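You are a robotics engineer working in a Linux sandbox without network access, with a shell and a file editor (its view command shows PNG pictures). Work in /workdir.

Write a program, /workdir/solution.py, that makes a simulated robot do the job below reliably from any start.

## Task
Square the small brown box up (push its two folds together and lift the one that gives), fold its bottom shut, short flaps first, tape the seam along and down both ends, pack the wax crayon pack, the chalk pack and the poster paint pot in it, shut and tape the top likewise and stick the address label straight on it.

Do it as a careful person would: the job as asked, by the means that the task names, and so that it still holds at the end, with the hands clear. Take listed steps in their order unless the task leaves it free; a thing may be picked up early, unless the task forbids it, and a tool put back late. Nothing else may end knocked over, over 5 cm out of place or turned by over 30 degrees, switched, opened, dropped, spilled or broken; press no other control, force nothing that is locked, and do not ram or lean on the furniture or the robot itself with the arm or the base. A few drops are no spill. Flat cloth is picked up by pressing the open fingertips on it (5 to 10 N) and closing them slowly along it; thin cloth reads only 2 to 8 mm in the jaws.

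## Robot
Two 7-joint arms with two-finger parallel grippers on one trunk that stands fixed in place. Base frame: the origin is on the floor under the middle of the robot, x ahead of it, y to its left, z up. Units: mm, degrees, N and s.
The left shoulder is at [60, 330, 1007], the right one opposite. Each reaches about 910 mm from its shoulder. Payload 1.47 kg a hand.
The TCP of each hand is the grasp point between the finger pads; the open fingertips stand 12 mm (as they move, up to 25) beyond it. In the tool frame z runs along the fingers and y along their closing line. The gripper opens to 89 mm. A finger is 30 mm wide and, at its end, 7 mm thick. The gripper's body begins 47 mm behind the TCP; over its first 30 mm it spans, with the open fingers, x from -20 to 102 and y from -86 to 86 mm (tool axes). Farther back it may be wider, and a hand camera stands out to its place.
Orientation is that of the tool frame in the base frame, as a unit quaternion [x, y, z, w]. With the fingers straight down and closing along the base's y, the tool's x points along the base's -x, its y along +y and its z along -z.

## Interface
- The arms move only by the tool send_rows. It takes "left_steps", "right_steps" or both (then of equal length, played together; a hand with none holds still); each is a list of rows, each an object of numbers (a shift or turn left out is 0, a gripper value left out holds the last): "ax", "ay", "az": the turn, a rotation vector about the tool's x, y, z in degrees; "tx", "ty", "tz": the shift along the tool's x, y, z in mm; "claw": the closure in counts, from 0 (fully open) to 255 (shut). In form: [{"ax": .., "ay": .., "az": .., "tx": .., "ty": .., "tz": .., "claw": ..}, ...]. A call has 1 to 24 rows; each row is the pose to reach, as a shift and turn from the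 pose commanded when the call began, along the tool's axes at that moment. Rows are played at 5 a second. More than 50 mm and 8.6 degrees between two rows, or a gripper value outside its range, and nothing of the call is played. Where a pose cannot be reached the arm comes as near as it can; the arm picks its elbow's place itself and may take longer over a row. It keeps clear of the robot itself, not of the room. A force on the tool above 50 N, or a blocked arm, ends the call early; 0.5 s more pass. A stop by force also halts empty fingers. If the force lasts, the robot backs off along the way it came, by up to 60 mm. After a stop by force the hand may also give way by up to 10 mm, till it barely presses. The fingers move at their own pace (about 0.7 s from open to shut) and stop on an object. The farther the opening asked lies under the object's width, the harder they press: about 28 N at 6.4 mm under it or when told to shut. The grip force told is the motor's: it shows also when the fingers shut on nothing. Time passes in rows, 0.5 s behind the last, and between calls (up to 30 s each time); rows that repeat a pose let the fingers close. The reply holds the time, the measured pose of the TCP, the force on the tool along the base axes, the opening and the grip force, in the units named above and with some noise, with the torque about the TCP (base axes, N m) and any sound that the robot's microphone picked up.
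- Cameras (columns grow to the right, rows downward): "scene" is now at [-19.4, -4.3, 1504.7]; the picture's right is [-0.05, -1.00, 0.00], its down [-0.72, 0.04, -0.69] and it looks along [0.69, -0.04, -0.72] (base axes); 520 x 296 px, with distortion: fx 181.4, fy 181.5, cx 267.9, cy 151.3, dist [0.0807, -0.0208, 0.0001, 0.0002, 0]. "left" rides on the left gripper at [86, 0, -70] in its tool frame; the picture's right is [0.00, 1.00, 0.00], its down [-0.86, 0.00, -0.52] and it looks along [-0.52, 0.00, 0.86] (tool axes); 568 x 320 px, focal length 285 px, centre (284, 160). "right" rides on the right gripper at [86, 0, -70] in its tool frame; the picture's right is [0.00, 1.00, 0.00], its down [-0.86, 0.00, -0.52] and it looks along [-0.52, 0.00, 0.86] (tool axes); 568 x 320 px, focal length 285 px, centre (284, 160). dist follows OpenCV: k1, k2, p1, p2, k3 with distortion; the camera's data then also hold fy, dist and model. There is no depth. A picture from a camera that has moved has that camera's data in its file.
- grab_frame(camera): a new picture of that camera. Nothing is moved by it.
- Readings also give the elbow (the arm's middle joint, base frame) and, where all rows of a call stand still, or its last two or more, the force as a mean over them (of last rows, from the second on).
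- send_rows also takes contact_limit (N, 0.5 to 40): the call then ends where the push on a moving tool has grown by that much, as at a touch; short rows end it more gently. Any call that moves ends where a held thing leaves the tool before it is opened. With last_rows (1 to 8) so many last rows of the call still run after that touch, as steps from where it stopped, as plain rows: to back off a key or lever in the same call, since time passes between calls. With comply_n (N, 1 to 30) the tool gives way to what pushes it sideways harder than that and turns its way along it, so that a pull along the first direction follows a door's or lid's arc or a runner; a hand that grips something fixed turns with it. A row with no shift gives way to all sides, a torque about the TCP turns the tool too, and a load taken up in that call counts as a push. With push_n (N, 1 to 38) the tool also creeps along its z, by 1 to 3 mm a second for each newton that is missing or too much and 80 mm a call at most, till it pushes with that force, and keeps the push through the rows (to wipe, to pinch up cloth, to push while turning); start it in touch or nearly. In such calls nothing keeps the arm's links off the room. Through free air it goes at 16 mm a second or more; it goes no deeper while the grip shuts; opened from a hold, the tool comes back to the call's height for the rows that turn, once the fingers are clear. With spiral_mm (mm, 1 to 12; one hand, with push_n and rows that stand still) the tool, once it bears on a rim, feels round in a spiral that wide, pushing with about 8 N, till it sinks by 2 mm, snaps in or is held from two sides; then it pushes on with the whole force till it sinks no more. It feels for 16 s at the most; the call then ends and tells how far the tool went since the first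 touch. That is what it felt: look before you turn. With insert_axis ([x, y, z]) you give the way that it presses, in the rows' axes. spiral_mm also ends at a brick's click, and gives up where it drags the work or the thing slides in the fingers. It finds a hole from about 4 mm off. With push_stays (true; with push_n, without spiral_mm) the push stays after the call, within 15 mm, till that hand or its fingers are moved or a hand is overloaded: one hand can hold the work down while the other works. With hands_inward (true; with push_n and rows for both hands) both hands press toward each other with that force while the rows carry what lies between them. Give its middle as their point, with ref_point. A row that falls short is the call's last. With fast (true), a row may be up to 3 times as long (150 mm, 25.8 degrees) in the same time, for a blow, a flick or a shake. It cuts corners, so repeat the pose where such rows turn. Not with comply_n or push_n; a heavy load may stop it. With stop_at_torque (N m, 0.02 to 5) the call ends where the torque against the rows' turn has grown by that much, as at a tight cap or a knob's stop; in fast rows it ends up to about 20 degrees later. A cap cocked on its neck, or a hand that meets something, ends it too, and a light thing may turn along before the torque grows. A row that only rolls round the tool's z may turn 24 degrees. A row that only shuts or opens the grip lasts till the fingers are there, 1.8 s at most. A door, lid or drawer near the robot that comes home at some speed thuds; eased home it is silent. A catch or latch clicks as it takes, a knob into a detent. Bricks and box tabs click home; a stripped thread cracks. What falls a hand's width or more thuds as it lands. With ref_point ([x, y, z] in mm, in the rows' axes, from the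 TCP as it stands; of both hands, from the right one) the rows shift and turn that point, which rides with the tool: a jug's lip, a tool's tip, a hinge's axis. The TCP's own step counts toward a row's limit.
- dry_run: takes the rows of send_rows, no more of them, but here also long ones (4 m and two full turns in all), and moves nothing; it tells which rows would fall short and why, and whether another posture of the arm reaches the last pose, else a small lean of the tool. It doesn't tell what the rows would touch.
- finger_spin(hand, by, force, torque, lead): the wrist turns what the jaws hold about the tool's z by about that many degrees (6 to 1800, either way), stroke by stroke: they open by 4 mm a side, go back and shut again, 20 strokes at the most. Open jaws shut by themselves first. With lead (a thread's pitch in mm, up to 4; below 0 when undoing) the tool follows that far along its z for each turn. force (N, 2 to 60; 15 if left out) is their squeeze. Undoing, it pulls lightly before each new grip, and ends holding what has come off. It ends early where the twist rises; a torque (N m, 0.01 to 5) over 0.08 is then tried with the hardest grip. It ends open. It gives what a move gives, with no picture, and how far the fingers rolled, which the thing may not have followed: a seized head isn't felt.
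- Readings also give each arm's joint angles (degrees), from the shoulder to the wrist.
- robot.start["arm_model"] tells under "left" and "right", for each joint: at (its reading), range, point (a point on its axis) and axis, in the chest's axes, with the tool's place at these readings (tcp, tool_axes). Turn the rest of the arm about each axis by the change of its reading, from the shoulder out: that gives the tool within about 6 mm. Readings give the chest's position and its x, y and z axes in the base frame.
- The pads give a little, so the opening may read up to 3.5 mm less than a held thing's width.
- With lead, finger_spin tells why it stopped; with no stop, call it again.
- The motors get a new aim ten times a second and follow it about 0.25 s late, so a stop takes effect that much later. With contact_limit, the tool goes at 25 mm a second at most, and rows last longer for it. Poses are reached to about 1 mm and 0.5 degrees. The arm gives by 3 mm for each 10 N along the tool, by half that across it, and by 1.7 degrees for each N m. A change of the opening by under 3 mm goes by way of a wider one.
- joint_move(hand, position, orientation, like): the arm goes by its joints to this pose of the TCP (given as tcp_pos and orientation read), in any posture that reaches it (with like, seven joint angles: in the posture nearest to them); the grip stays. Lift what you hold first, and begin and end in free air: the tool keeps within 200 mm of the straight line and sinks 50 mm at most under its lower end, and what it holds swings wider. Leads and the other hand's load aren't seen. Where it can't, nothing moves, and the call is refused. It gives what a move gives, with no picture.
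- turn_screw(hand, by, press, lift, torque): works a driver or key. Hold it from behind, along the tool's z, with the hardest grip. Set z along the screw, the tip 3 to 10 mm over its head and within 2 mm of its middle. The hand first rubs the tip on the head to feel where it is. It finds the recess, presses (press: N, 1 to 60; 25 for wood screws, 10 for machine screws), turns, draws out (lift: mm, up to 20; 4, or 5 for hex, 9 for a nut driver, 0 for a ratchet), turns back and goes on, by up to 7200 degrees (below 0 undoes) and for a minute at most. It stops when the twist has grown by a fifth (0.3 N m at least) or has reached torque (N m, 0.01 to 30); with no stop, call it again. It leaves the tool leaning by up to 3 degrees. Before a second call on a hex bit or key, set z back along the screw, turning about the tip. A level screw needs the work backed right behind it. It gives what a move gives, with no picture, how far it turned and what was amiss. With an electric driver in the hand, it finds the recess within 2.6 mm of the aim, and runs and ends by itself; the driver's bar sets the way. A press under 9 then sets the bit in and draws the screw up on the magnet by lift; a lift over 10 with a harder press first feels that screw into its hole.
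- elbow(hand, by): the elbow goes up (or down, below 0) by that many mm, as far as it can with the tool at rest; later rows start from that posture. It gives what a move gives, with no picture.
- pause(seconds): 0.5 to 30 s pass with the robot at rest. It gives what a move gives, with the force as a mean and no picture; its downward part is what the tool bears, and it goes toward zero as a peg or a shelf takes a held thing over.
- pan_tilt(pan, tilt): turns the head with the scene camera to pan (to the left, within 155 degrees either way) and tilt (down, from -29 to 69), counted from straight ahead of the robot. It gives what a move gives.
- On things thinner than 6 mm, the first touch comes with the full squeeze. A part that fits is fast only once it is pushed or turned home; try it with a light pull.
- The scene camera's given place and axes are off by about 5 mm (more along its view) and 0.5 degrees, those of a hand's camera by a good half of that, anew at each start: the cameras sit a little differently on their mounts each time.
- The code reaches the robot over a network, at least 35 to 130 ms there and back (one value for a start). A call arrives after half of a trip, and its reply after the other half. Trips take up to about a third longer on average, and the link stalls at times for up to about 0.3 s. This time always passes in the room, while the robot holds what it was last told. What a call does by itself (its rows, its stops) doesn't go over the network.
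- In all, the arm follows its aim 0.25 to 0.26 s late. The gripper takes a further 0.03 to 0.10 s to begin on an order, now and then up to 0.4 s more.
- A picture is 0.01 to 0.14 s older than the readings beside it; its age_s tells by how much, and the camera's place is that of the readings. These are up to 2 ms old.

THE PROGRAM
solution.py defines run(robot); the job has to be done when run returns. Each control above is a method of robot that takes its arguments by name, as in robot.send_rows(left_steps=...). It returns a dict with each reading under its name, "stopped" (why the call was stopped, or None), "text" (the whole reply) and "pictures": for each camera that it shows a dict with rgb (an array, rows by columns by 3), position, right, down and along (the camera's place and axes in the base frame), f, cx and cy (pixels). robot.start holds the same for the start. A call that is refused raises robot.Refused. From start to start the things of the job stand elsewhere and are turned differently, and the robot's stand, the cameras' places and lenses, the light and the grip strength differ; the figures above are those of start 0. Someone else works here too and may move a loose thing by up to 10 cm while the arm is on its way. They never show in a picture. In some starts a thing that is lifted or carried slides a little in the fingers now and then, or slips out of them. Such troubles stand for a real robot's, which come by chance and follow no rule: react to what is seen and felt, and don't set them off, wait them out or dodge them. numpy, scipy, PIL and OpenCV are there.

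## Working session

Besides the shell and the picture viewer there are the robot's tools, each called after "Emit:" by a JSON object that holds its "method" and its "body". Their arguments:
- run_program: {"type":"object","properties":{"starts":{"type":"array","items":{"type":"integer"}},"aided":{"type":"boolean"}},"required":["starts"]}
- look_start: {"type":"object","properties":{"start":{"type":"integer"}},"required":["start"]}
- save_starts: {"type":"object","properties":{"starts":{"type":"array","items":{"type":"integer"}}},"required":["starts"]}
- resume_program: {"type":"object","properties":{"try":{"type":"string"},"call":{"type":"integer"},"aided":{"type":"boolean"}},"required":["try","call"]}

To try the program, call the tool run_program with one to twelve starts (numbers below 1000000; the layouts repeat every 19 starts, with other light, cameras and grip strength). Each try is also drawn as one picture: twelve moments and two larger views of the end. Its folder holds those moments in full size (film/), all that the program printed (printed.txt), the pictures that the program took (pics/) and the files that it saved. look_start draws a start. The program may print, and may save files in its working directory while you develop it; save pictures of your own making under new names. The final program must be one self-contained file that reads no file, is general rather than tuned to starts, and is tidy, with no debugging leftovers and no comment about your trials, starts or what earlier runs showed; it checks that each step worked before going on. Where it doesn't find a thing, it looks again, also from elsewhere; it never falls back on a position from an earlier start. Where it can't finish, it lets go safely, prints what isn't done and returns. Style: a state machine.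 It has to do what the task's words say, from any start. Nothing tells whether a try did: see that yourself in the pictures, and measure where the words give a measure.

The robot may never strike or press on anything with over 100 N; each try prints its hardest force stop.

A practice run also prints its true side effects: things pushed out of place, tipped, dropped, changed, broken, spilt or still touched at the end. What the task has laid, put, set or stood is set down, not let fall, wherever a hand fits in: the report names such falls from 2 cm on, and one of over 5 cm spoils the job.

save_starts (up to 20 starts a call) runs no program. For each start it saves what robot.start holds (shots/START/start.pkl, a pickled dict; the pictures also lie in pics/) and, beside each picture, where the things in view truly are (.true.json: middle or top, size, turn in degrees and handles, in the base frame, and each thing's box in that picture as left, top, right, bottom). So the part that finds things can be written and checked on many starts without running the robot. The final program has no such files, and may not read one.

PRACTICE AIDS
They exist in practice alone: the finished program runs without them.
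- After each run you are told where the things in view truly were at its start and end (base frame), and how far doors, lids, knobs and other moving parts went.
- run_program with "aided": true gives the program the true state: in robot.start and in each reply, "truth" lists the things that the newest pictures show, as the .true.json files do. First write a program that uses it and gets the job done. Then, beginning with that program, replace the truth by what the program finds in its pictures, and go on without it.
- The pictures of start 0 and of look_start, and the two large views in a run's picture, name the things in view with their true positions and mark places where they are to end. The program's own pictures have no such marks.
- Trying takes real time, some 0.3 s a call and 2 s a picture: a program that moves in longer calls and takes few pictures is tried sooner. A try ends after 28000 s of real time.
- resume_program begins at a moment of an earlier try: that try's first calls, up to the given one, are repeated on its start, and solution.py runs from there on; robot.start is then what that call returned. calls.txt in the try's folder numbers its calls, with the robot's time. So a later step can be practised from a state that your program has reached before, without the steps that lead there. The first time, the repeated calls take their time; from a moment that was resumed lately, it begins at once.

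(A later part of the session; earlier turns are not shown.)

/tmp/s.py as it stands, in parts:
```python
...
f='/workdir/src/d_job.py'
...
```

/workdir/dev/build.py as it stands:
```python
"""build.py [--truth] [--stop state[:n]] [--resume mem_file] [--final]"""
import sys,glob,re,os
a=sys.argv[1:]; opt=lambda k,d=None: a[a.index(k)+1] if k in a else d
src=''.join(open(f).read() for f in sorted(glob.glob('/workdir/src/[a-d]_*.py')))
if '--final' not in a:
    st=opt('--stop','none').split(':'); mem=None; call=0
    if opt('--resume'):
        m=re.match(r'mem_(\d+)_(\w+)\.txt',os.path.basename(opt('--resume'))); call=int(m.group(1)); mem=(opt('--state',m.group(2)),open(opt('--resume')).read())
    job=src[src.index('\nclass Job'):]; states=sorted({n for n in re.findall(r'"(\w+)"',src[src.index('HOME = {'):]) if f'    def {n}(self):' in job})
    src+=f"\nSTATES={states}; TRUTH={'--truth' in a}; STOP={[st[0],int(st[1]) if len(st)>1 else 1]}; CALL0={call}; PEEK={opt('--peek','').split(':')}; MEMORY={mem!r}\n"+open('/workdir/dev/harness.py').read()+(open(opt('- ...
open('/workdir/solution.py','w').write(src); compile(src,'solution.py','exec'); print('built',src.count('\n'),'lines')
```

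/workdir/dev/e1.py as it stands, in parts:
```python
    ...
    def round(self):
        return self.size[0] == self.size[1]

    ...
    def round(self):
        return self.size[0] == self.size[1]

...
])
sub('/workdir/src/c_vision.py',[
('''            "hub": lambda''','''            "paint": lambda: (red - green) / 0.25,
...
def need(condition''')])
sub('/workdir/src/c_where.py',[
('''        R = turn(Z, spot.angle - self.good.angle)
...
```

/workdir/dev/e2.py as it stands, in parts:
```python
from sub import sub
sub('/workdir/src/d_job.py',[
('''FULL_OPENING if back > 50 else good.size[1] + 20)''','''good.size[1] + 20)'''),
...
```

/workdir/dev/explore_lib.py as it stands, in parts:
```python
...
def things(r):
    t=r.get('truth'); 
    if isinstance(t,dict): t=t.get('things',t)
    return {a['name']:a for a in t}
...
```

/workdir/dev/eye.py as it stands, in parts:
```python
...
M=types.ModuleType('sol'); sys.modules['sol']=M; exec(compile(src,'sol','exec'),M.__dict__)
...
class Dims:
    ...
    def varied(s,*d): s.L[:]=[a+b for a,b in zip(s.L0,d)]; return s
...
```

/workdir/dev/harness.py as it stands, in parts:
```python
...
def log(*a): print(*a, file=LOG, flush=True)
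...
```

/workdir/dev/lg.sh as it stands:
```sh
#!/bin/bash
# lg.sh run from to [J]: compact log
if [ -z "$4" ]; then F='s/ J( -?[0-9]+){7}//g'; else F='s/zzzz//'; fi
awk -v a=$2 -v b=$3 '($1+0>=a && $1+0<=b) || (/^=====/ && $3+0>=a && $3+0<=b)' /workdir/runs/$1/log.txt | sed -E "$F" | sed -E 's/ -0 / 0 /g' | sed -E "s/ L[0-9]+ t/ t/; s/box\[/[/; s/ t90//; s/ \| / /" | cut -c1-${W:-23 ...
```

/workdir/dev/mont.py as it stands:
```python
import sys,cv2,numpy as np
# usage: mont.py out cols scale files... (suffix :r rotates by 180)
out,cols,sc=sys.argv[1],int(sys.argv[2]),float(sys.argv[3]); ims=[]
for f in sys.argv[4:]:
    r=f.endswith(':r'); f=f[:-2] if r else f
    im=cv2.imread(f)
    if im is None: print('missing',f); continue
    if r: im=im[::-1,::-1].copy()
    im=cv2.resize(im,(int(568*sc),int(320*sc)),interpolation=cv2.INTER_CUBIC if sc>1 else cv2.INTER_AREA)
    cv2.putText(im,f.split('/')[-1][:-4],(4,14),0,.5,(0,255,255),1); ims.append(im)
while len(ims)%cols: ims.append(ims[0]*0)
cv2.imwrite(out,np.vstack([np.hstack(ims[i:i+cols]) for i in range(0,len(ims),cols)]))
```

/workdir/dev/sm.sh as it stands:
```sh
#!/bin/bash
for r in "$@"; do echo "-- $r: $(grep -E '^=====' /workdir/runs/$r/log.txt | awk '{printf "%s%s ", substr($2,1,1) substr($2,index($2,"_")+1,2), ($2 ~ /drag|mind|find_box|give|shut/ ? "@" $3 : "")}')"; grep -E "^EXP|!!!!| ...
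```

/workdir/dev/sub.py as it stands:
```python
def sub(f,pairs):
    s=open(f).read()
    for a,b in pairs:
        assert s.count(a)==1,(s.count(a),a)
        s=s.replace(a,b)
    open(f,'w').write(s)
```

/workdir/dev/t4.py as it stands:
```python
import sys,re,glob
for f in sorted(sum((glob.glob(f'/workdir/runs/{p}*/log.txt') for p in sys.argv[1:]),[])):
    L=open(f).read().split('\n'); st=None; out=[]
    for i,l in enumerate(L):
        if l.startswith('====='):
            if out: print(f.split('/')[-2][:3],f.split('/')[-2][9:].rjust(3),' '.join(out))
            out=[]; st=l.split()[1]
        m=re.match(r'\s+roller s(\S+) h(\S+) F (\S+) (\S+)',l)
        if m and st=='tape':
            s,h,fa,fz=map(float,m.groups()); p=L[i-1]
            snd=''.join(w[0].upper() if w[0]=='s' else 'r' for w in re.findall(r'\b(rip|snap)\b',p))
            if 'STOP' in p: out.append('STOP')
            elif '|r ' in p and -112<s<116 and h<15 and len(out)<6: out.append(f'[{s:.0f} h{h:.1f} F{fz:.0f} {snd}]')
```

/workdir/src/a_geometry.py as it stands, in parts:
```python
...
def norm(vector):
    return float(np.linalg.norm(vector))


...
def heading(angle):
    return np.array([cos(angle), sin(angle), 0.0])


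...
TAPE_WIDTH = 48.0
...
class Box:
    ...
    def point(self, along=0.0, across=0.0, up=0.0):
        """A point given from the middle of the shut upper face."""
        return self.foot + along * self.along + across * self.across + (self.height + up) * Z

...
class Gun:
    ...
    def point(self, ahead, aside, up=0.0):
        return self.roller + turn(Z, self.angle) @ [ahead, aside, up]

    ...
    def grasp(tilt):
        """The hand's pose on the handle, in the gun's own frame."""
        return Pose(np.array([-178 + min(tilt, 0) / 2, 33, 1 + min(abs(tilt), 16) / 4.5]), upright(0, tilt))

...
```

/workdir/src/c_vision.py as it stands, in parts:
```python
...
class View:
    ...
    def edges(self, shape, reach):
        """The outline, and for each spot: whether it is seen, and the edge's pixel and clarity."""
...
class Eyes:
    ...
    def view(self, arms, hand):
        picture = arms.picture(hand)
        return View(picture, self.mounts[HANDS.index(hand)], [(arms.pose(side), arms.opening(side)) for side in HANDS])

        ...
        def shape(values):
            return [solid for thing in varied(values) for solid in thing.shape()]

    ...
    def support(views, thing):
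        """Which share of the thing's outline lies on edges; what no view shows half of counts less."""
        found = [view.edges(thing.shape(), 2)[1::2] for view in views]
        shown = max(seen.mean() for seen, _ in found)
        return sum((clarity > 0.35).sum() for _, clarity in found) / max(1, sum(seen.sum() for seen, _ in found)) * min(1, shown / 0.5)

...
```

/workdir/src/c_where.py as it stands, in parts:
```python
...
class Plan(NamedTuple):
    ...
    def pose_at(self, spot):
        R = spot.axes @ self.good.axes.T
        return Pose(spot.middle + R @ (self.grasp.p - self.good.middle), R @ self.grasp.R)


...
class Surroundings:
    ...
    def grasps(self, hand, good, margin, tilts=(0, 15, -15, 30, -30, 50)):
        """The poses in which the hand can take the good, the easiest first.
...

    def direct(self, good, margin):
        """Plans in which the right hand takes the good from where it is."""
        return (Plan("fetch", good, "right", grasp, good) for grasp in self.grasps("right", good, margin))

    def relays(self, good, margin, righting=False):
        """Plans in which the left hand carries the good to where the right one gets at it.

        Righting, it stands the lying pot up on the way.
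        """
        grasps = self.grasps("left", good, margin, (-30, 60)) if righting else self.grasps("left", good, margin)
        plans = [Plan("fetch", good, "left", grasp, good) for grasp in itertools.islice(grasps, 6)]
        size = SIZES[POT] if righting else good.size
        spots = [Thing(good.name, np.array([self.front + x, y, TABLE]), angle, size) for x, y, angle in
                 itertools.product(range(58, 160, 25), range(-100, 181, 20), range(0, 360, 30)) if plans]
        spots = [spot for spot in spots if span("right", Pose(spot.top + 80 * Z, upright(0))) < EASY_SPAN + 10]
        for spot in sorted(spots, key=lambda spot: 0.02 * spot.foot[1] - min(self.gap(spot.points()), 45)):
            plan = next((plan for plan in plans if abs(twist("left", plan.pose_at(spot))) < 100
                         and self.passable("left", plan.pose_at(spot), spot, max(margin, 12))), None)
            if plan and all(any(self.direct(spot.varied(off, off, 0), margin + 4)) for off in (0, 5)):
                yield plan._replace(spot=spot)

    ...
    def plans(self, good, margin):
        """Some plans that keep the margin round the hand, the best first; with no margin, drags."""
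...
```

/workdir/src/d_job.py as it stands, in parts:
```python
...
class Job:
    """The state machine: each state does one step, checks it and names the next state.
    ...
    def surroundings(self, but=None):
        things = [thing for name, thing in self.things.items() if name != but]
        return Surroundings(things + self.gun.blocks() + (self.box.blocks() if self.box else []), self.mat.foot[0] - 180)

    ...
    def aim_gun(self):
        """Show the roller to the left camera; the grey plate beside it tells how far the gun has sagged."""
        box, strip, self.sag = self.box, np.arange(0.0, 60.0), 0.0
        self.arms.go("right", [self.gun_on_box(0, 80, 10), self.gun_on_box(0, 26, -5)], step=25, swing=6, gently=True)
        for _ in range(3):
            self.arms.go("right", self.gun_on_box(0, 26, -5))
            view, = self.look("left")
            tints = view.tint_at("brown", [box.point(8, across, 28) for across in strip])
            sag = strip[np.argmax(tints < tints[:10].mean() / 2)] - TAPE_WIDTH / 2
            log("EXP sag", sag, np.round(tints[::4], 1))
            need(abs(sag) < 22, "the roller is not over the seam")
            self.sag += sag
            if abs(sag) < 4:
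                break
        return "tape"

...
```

```bash
cd /workdir && cat > dev/f.sh <<'EOF'
#!/bin/bash
# f.sh run from to [J]: log without box truth
W=260 /workdir/dev/lg.sh $1 $2 $3 $4 | grep -v "SEE box\|LOOK" | sed -E 's/ \[-?[0-9]+ -?[0-9]+ [0-9]+\] y-?[0-9]+( t[0-9]+)?//; s/ [a-z]{2}=-?[0-9]+//g; s/ cpu.*//; s/poster paint //; s/wax //' | cut -c1-${C:-130}
EOF
chmod +x dev/f.sh; dev/f.sh 072_start110 361 394 | grep -v "|r \(480\|479\|481\)\||l 59[01] 3[23]"; dev/py dev/mont.py m.png 3 1 $(ls runs/072_start110/v3[6-9]*_l.png | sed -n '1,9p')
```

```text
361 t782 |l 557 59 1095 F 0 0 0 w89 |r 623 -399 1126 F -1 0 0 w89
364 t784 |l 666 165 1090 F 0 0 1 w89
365 SEE pot sup 0.68 724 252 758 a11.7  err 0.2 2.7 0.0
365 SEE pot sup 0.85 723 251 754 a58.9  err -0.6 1.5 0.0
366 t786 |l 589 419 1058 F 0 0 0 w89
367 DRY every row is in reach
===== drag 367
368 t788 |l 589 419 1058 F 0 -1 0 w0
369 t791 |l 723 250 916 F 0 0 0 w0
370 t796 |l 725 249 808 F 0 0 0 w0
371 t798 |l 724 251 801 F 1 0 -1 w0 TOUCH
372 t800 |l 745 286 800 F -1 0 3 w0
373 t801 |l 744 286 814 F 0 1 0 w0
374 t802 |l 744 286 814 F 0 0 -0 w12
375 t806 |l 669 290 1090 F 1 0 0 w12
376 t808 |l 589 330 1060 F -1 0 -1 w12
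===== find_goods 376
377 t813 |r 564 -291 1051 F -1 0 0 w89
378 t814 |r 560 -286 1048 F 0 -0 0 w89
384 t824 |l 557 59 1096 F 0 0 -0 w89 |r 622 -400 1126 F 0 -1 0 w89
387 t826 |l 666 165 1089 F -2 0 0 w89
388 SEE pot sup 0.88 740 282 754 a60.9  err -0.1 2.1 0.0
388 SEE pot sup 0.68 739 283 758 a49.9  err -0.6 2.5 0.0
389 t828 |l 588 419 1058 F 0 0 -0 w89
390 DRY every row is in reach
===== fetch 390
391 t832 |l 743 287 871 F 0 -0 0 w89
392 SEE pot sup 0.72 739 280 754 a60.2  err -1.1 -0.2 0.0
392 SEE pot sup 0.40 744 289 758 a27.6  err 4.2 9.1 0.0 BIG
393 t834 |l 744 286 815 F -1 0 0 w68
394 SEE pot sup 0.65 738 279 754 a59.8  err -1.8 -0.8 0.0
394 SEE pot sup 0.27 743 292 758 a42.1  err 2.9 12.3 0.0 BIG
```

View /workdir/m.png

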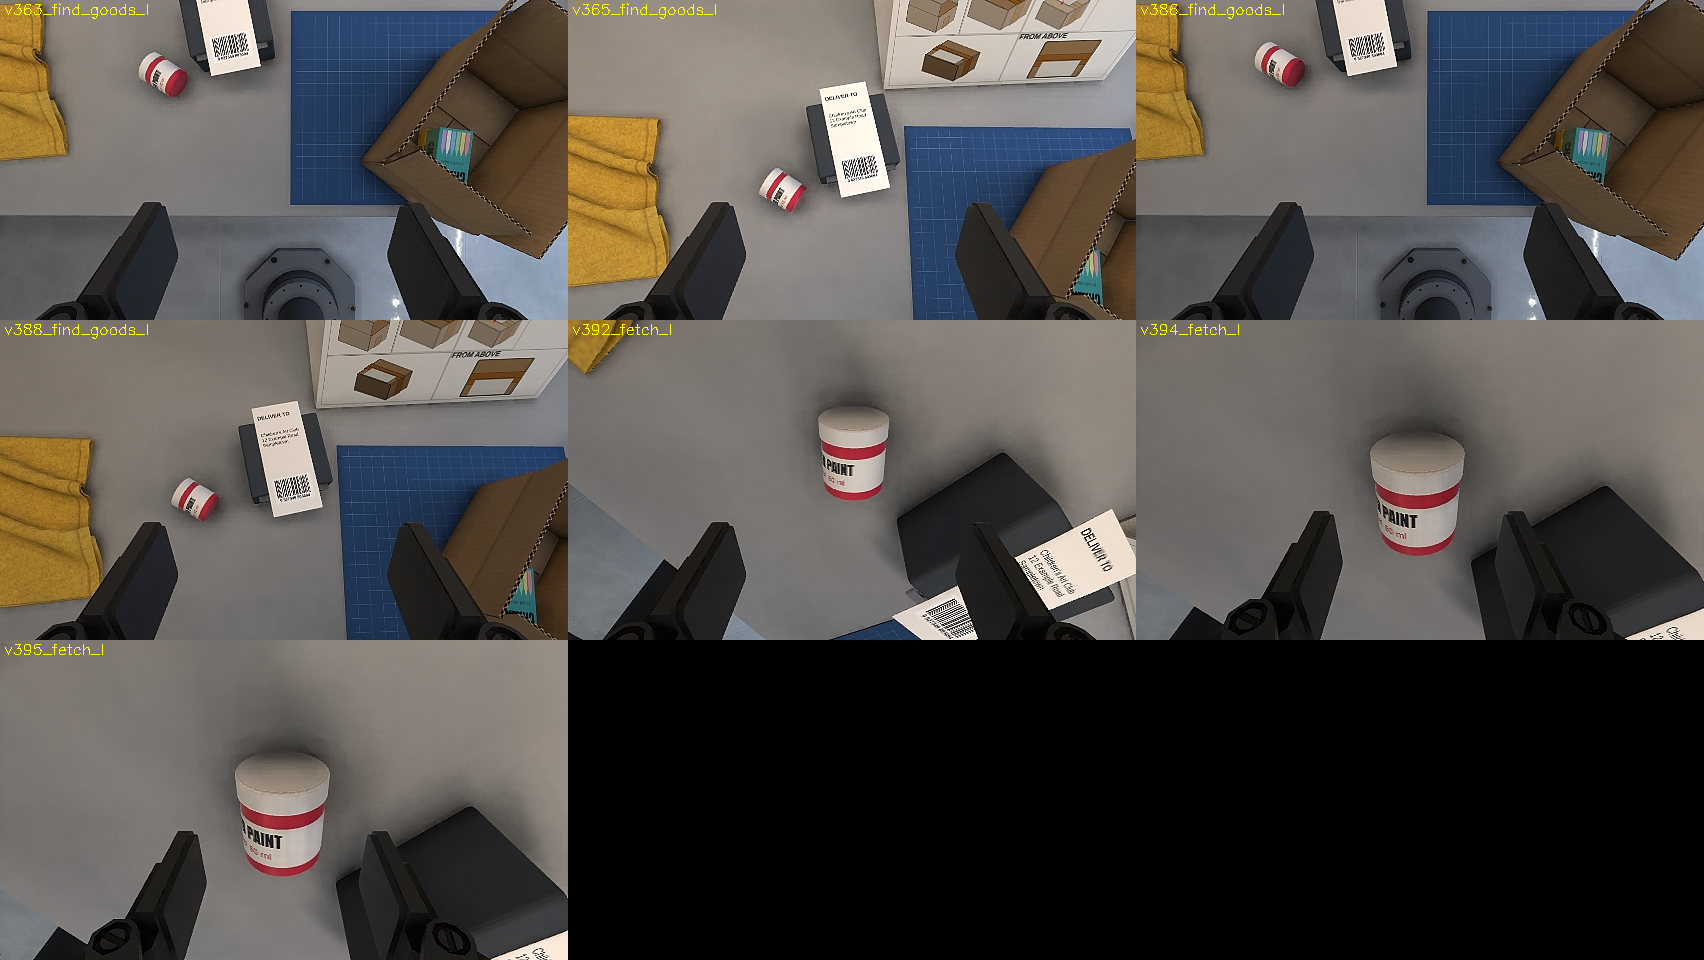

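```bash
cd /workdir && cat > dev/e3.py <<'EOF'
from sub import sub
sub('/workdir/src/c_vision.py',[
('''        found = [view.edges(thing.shape(), 2)[1::2] for view in views]''','''        reaches = [np.clip(round(2 * view.focus / norm(thing.middle - view.position)), 2, 5) for view in views]
        found = [view.edges(thing.shape(), reach)[1::2] for view, reach in zip(views, reaches)]'''),
])
EOF
dev/py dev/e3.py && dev/py dev/build.py --resume runs/072_start110/mem_390_fetch.txt
```

```text
built 1932 lines
```

Emit:
{"method": "resume_program", "body": {"try": "072_start110", "call": 390, "aided": true}}

```text
start 110: the program ran to its end; ended at 1245 s after 205 calls; force stops 0; side effects: none; picture: runs/073_start110/film.png
truly, at the start (base frame, mm): small brown box middle [661.0, -113.0, 734.0], turned -86.0 degrees; wax crayon pack middle [584.0, 280.0, 741.0], turned -85.0 degrees; small brown box inside top [616.0, -116.0, 810.0], turned -86.0 degrees; chalk pack middle [609.0, 134.0, 748.0], turned 157.0 degrees; poster paint pot middle [708.0, 299.0, 758.0], turned -108.0 degrees; address label middle [796.0, 143.0, 805.0], turned -79.0 degrees; small brown box left bottom flap middle [574.0, -83.0, 740.0], turned to 0.0 degrees (shut 90.0, open 0.0); small brown box front bottom flap middle [572.0, -119.0, 734.0], turned to 0.0 degrees (shut 90.0, open 0.0); small brown box back bottom flap middle [582.0, -268.0, 743.0], turned to 0.0 degrees (shut 90.0, open 0.0); small brown box left wall middle [659.0, -78.0, 740.0], turned to 2.0 degrees (shut 90.0, open 0.0); small brown box back wall middle [671.0, -262.0, 743.0], turned to 178.0 degrees (shut 90.0, open 0.0); small brown box left top flap middle [743.0, -72.0, 740.0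], turned to 0.0 degrees (shut 90.0, open 0.0); small brown box front top flap middle [750.0, -107.0, 734.0], turned to 0.0 degrees (shut 90.0, open 0.0); small brown box back top flap middle [759.0, -257.0, 743.0], turned to 0.0 degrees (shut 90.0, open 0.0); label feeder middle [797.0, 144.0, 767.0], turned -79.0 degrees
truly, at the end (base frame, mm): small brown box middle [664.0, -116.0, 784.0], turned -33.0 degrees; address label middle [648.0, -150.0, 837.0], turned -124.0 degrees; label feeder middle [794.0, 144.0, 767.0], turned -79.0 degrees; small brown box left top flap middle [560.0, -140.0, 831.0], turned to 89.9 degrees (shut 90.0, open 0.0); small brown box front top flap middle [643.0, -148.0, 835.0], turned to 90.2 degrees (shut 90.0, open 0.0); small brown box left wall middle [528.0, -119.0, 784.0], turned to 90.4 degrees (shut 90.0, open 0.0); small brown box back top flap middle [600.0, -212.0, 835.0], turned to 89.9 degrees (shut 90.0, open 0.0); small brown box back wall middle [579.0, -244.0, 784.0], turned to 89.6 degrees (shut 90.0, open 0.0); red tape gun middle [742.0, -446.0, 759.0], turned 14.0 degrees
truly, parts that move: small brown box left bottom flap turns from 90 (shut) to 0 (open) degrees: 0 at the start, 0 to 89.8 on the way, 89.7 at the end; small brown box front bottom flap turns from 90 (shut) to 0 (open) degrees: 0 at the start, 0 to 90.1 on the way, 90 at the end; small brown box back bottom flap turns from 90 (shut) to 0 (open) degrees: 0 at the start, 0 to 90.1 on the way, 90 at the end; small brown box left wall turns from 90 (shut) to 0 (open) degrees: 2 at the start, 2 to 90.4 on the way, 90.4 at the end; small brown box back wall turns from 90 (shut) to 0 (open) degrees: 178 at the start, 89.6 to 178 on the way, 89.6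 at the end; small brown box left top flap turns from 90 (shut) to 0 (open) degrees: 0 at the start, 0 to 98.3 on the way, 89.9 at the end; small brown box front top flap turns from 90 (shut) to 0 (open) degrees: 0 at the start, -10.2 to 90.3 on the way, 90.2 at the end; small brown box back top flap turns from 90 (shut) to 0 (open) degrees: 0 at the start, -9.1 to 90.3 on the way, 89.9 at the end
END None 595
```

```bash
cd /workdir && dev/sm.sh 073_start110; dev/f.sh 073_start110 390 480 | grep "SEE\|TOUCH\|w4[0-9]\|STOP\|DRY" | cut -c1-90; dev/py dev/t4.py 073; dev/py dev/mont.py m.png 3 1 $(ls runs/073_start110/v*aim_gun_l.png) $(ls runs/073_start110/v*find_goods_r.png | tail -2 | head -1) $(ls runs/073_start110/v*check_label_r.png | tail -1)
```

```text
-- 073_start110: ffe sdo fgo ffe ppa fgo fsh flo hfl cfl tgu agu tta lgu tgu lgu cta tla sla cla 
392 SEE poster paint pot sup 0.29 749 264 758 a60.7  err 9.5 -16.3 0.0 BIG;394 SEE poster paint pot sup 0.34 744 292 758 a80.4  err 4.4 11.6 0.0 BIG;424 SEE poster paint pot sup 0.65 663 5 758 a45.3  err 4.7 3.5 0.0 BIG;426 SEE poster paint pot sup 0.81 654 -1 754 a31.1  err -4.5 -2.3 0.0 BIG;426 SEE poster paint pot sup 0.63 667 3 758 a53.6  err 9.5 2.3 0.0 BIG;inside poste [3552, 2880, 16];sag 3.0 [2.1 2.2 2.2 2.2 2.4 2.4 2.5 1.2 1.3 1.3 1.3 1.3 1.3 1.3 1.3];feeder 0.08333333333333333;
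392 SEE pot sup 0.84 739 280 754 a60.2  err -1.2 -0.1 0.0
392 SEE pot sup 0.29 749 264 758 a60.7  err 9.5 -16.3 0.0 BIG
394 SEE pot sup 0.79 738 278 754 a60.3  err -1.7 -1.6 0.0
394 SEE pot sup 0.34 744 292 758 a80.4  err 4.4 11.6 0.0 BIG
397 t838 |l 740 285 761 F 1 0 0 w48
398 t840 |l 742 285 871 F 0 1 -1 w48
399 t846 |l 658 4 878 F 0 0 -1 w48
400 t847 |l 660 3 870 F 0 0 -1 w48
401 t848 |l 662 4 834 F 0 0 -2 w48
402 t852 |l 661 3 764 F 0 -1 -1 w48 TOUCH
419 SEE pot sup 0.92 657 0 754 a32.4  err -1.2 -0.6 0.0
421 DRY every row is in reach
424 SEE pot sup 0.83 654 0 754 a29.1  err -3.9 -0.8 0.0
424 SEE pot sup 0.65 663 5 758 a45.3  err 4.7 3.5 0.0 BIG
426 SEE pot sup 0.81 654 -1 754 a31.1  err -4.5 -2.3 0.0 BIG
426 SEE pot sup 0.63 667 3 758 a53.6  err 9.5 2.3 0.0 BIG
429 t896 |r 661 3 763 F 0 0 -1 w48
430 t898 |r 658 2 873 F 0 0 -1 w48
4314 |r 662 -220 990 F 1 0 -1 w48
4325 |r 662 -220 986 F 0 0 -1 w48
433 t914 |r 668 -223 770 F 0 -0 -1 w48 TOUCH
460 t964 |l 546 -18 917 F -1 0 0 w44 |(r F -1 -1 4)
461 t966 |l 594 -59 892 F 0 0 0 w45 |(r F 0 -1 4)
465 t977 |r 570 -256 968 F 1 0 -1 w44 |(l F 1 2 2)
466 t978 |r 570 -256 913 F 0 1 0 w44 |(l F 0 2 3)
467 t983 |r 622 -188 882 F -1 0 6 w45 |(l F 2 3 3)
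469 t985 |l 537 -107 856 F 0 0 3 w10 |(r F -1 -2 4) STOP stopped in row 4 (right hand): th
471 t989 |r 625 -185 873 F -2 -2 7 w44
472 t991 |r 625 -185 871 F -2 0 10 w44
476 t999 |r 622 -186 911 F 0 0 -0 w43 |(l F -3 5 21)
073 110 [-106 h9.4 F-1 r] [-2 h11.6 F4 rrr] STOP [55 h11.2 F7 rrr] [106 h11.3 F4 rr]
```

View /workdir/m.png

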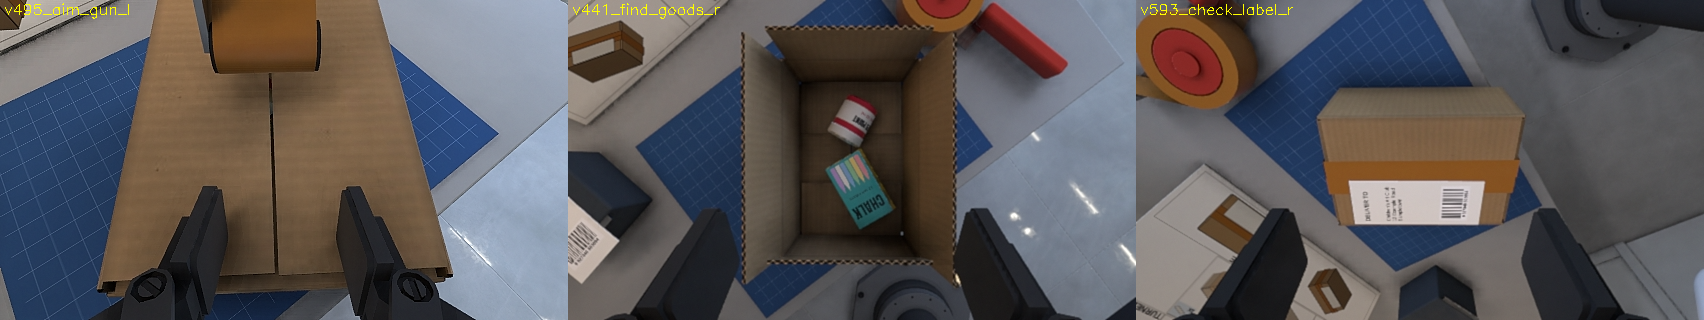

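```bash
cd /workdir && cat > dev/e4.py <<'EOF'
from sub import sub
sub('/workdir/src/c_where.py',[
('''    def direct(self, good, margin):''','''    def righting_grasps(self, pot, margin):
        """The left hand's grasps of the lying pot from which a quarter turn stands it up."""
        return (grasp for grasp in self.grasps("left", pot, margin, (-30, 60)) if grasp.R[:, 2] @ heading(pot.angle) < 0)

    def handy(self, good, margin):
        """Whether the right hand gets at the good there, and the left one can stand it up if need be."""
        return any(self.direct(good, margin)) and (not good.lying or any(self.righting_grasps(good, margin)))

    def direct(self, good, margin):'''),
('''        grasps = self.grasps("left", good, margin, (-30, 60)) if righting else''','''        grasps = self.righting_grasps(good, margin) if righting else'''),
('''all(any(self.direct(spot.varied(off, off, 0), margin + 4)) for off in (0, 5))''','''all(self.handy(spot.varied(*error, 0), margin + 4) for error in ((0, 0), (5, 5), (5, -5)))'''),
])
sub('/workdir/src/d_job.py',[
('''        """Show the roller to the left camera; the grey plate beside it tells how far the gun has sagged."""''','''        """Show the roller to the left camera; the edge of the tape on it tells how far the gun sags."""'''),
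('''box.point(8, across, 28) for across in strip])
            sag = strip[np.argmax(tints < tints[:10].mean() / 2)] - TAPE_WIDTH / 2
            log("EXP sag", sag, np.round(tints[::4], 1))
            need(abs(sag) < 22, "the roller is not over the seam")
''','''box.point(8, across, 34) for across in strip])
            drops = tints[:-4] - tints[4:]
            sag = strip[2 + drops.argmax()] - TAPE_WIDTH / 2
            log("EXP sag", sag, "%.1f" % drops.max())
            need(drops.max() > 0.4 and abs(self.sag + sag) < 30, "the roller is not over the seam")
'''),
])
EOF
dev/py dev/e4.py && cat > dev/p3.py <<'EOF'
from eye import *
m=eval(open('/workdir/runs/072_start110/mem_390_fetch.txt').read(),{**M.__dict__,'array':np.array})
j=M.Job(None,None); j.__dict__.update(m['job'])
for k in range(3):
    g=j.things[M.POT]; t0=time.time()
    p=next(p for mg in (14,6,None) for p in j.surroundings(but=M.POT).plans(g,mg))
    print(p.state,p.hand,p.grasp.R[:,2],p.spot,p.pose_at(p.spot).R[:,2],p.pose_at(p.spot).p,'%.1f'%(time.time()-t0)); j.things[M.POT]=p.spot
EOF
dev/py dev/p3.py; dev/py dev/build.py --resume runs/072_start110/mem_376_find_goods.txt --stop fold_short_flaps
```

```text
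fetch left [ 0.  0. -1.] Thing(name='poster paint pot', foot=array([555.2,  20. , 730. ]), angle=150, size=(56, 48, 48)) [ 0.  0. -1.] [549.2  23.5 761. ] 0.4
fetch left [ 0.7 -0.4 -0.5] Thing(name='poster paint pot', foot=array([555.2,  40. , 730. ]), angle=240, size=(48, 48, 56)) [-0.2 -0.4 -0.9] [558.7  46.1 765. ] 0.3
fetch right [ 0.  0. -1.] Thing(name='poster paint pot', foot=array([555.2,  40. , 730. ]), angle=240, size=(48, 48, 56)) [ 0.  0. -1.] [555.2  40.  784. ] 0.0
built 1941 lines
```

Emit:
{"method": "resume_program", "body": {"try": "072_start110", "call": 376, "aided": true}}

```text
start 110: the program ran to its end; ended at 992 s after 98 calls; force stops 0; side effects: none; picture: runs/074_start110/film.png
truly, at the start (base frame, mm): small brown box middle [661.0, -113.0, 734.0], turned -86.0 degrees; wax crayon pack middle [584.0, 280.0, 741.0], turned -85.0 degrees; small brown box inside top [616.0, -116.0, 810.0], turned -86.0 degrees; chalk pack middle [609.0, 134.0, 748.0], turned 157.0 degrees; poster paint pot middle [708.0, 299.0, 758.0], turned -108.0 degrees; address label middle [796.0, 143.0, 805.0], turned -79.0 degrees; small brown box left bottom flap middle [574.0, -83.0, 740.0], turned to 0.0 degrees (shut 90.0, open 0.0); small brown box front bottom flap middle [572.0, -119.0, 734.0], turned to 0.0 degrees (shut 90.0, open 0.0); small brown box back bottom flap middle [582.0, -268.0, 743.0], turned to 0.0 degrees (shut 90.0, open 0.0); small brown box left wall middle [659.0, -78.0, 740.0], turned to 2.0 degrees (shut 90.0, open 0.0); small brown box back wall middle [671.0, -262.0, 743.0], turned to 178.0 degrees (shut 90.0, open 0.0); small brown box left top flap middle [743.0, -72.0, 740.0], turned to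 0.0 degrees (shut 90.0, open 0.0); small brown box front top flap middle [750.0, -107.0, 734.0], turned to 0.0 degrees (shut 90.0, open 0.0); small brown box back top flap middle [759.0, -257.0, 743.0], turned to 0.0 degrees (shut 90.0, open 0.0); label feeder middle [797.0, 144.0, 767.0], turned -79.0 degrees
truly, at the end (base frame, mm): small brown box middle [677.0, -133.0, 784.0], turned -37.0 degrees; chalk pack middle [593.0, -178.0, 779.0], turned 83.0 degrees; poster paint pot middle [666.0, -222.0, 767.0], turned 161.0 degrees; address label middle [796.0, 143.0, 805.0], turned -79.0 degrees; small brown box back top flap middle [580.0, -259.0, 873.0], turned to -9.1 degrees (shut 90.0, open 0.0); small brown box left top flap middle [550.0, -133.0, 868.0], turned to 16.7 degrees (shut 90.0, open 0.0); small brown box right top flap middle [720.0, -261.0, 869.0], turned to 0.0 degrees (shut 90.0, open 0.0); small brown box front top flap middle [681.0, -127.0, 873.0], turned to -9.8 degrees (shut 90.0, open 0.0); small brown box back wall middle [584.0, -254.0, 784.0], turned to 89.7 degrees (shut 90.0, open 0.0); small brown box left wall middle [542.0, -126.0, 784.0], turned to 90.3 degrees (shut 90.0, open 0.0); small brown box right wall middle [720.0, -261.0, 784.0], turned to 90.3 degrees (shut 90.0, open 0.0); small brown box back bottom flap middle [607.0, -224.0, 734.0], turned to 90.1 degrees (shut 90.0, open 0.0); small brown box left bottom flap middle [572.0, -149.0, 737.0], turned to 89.8 degrees (shut 90.0, open 0.0); small brown box right bottom flap middle [689.0, -238.0, 737.0], turned to 89.8 degrees (shut 90.0, open 0.0); small brown box front bottom flap middle [654.0, -163.0, 734.0], turned to 90.1 degrees (shut 90.0, open 0.0); red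 tape gun middle [698.0, -437.0, 759.0], turned 14.0 degrees
truly, parts that move: small brown box left bottom flap turns from 90 (shut) to 0 (open) degrees: 0 at the start, 0 to 89.8 on the way, 89.8 at the end; small brown box front bottom flap turns from 90 (shut) to 0 (open) degrees: 0 at the start, 0 to 90.1 on the way, 90.1 at the end; small brown box back bottom flap turns from 90 (shut) to 0 (open) degrees: 0 at the start, 0 to 90.1 on the way, 90.1 at the end; small brown box left wall turns from 90 (shut) to 0 (open) degrees: 2 at the start, 2 to 90.3 on the way, 90.3 at the end; small brown box back wall turns from 90 (shut) to 0 (open) degrees: 178 at the start, 89.7 to 178 on the way, 89.7 at the end; small brown box left top flap turns from 90 (shut) to 0 (open) degrees: 0 at the start, 0 to 16.7 on the way, 16.7 at the end; small brown box front top flap turns from 90 (shut) to 0 (open) degrees: 0 at the start, -9.8 to 0 on the way, -9.8 at the end; small brown box back top flap turns from 90 (shut) to 0 (open) degrees: 0 at the start, -9.1 to 0 on the way, -9.1 at the end
HALT fold_short_flaps 474
```

```bash
cd /workdir && dev/py dev/build.py
```

```text
built 1941 lines
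```

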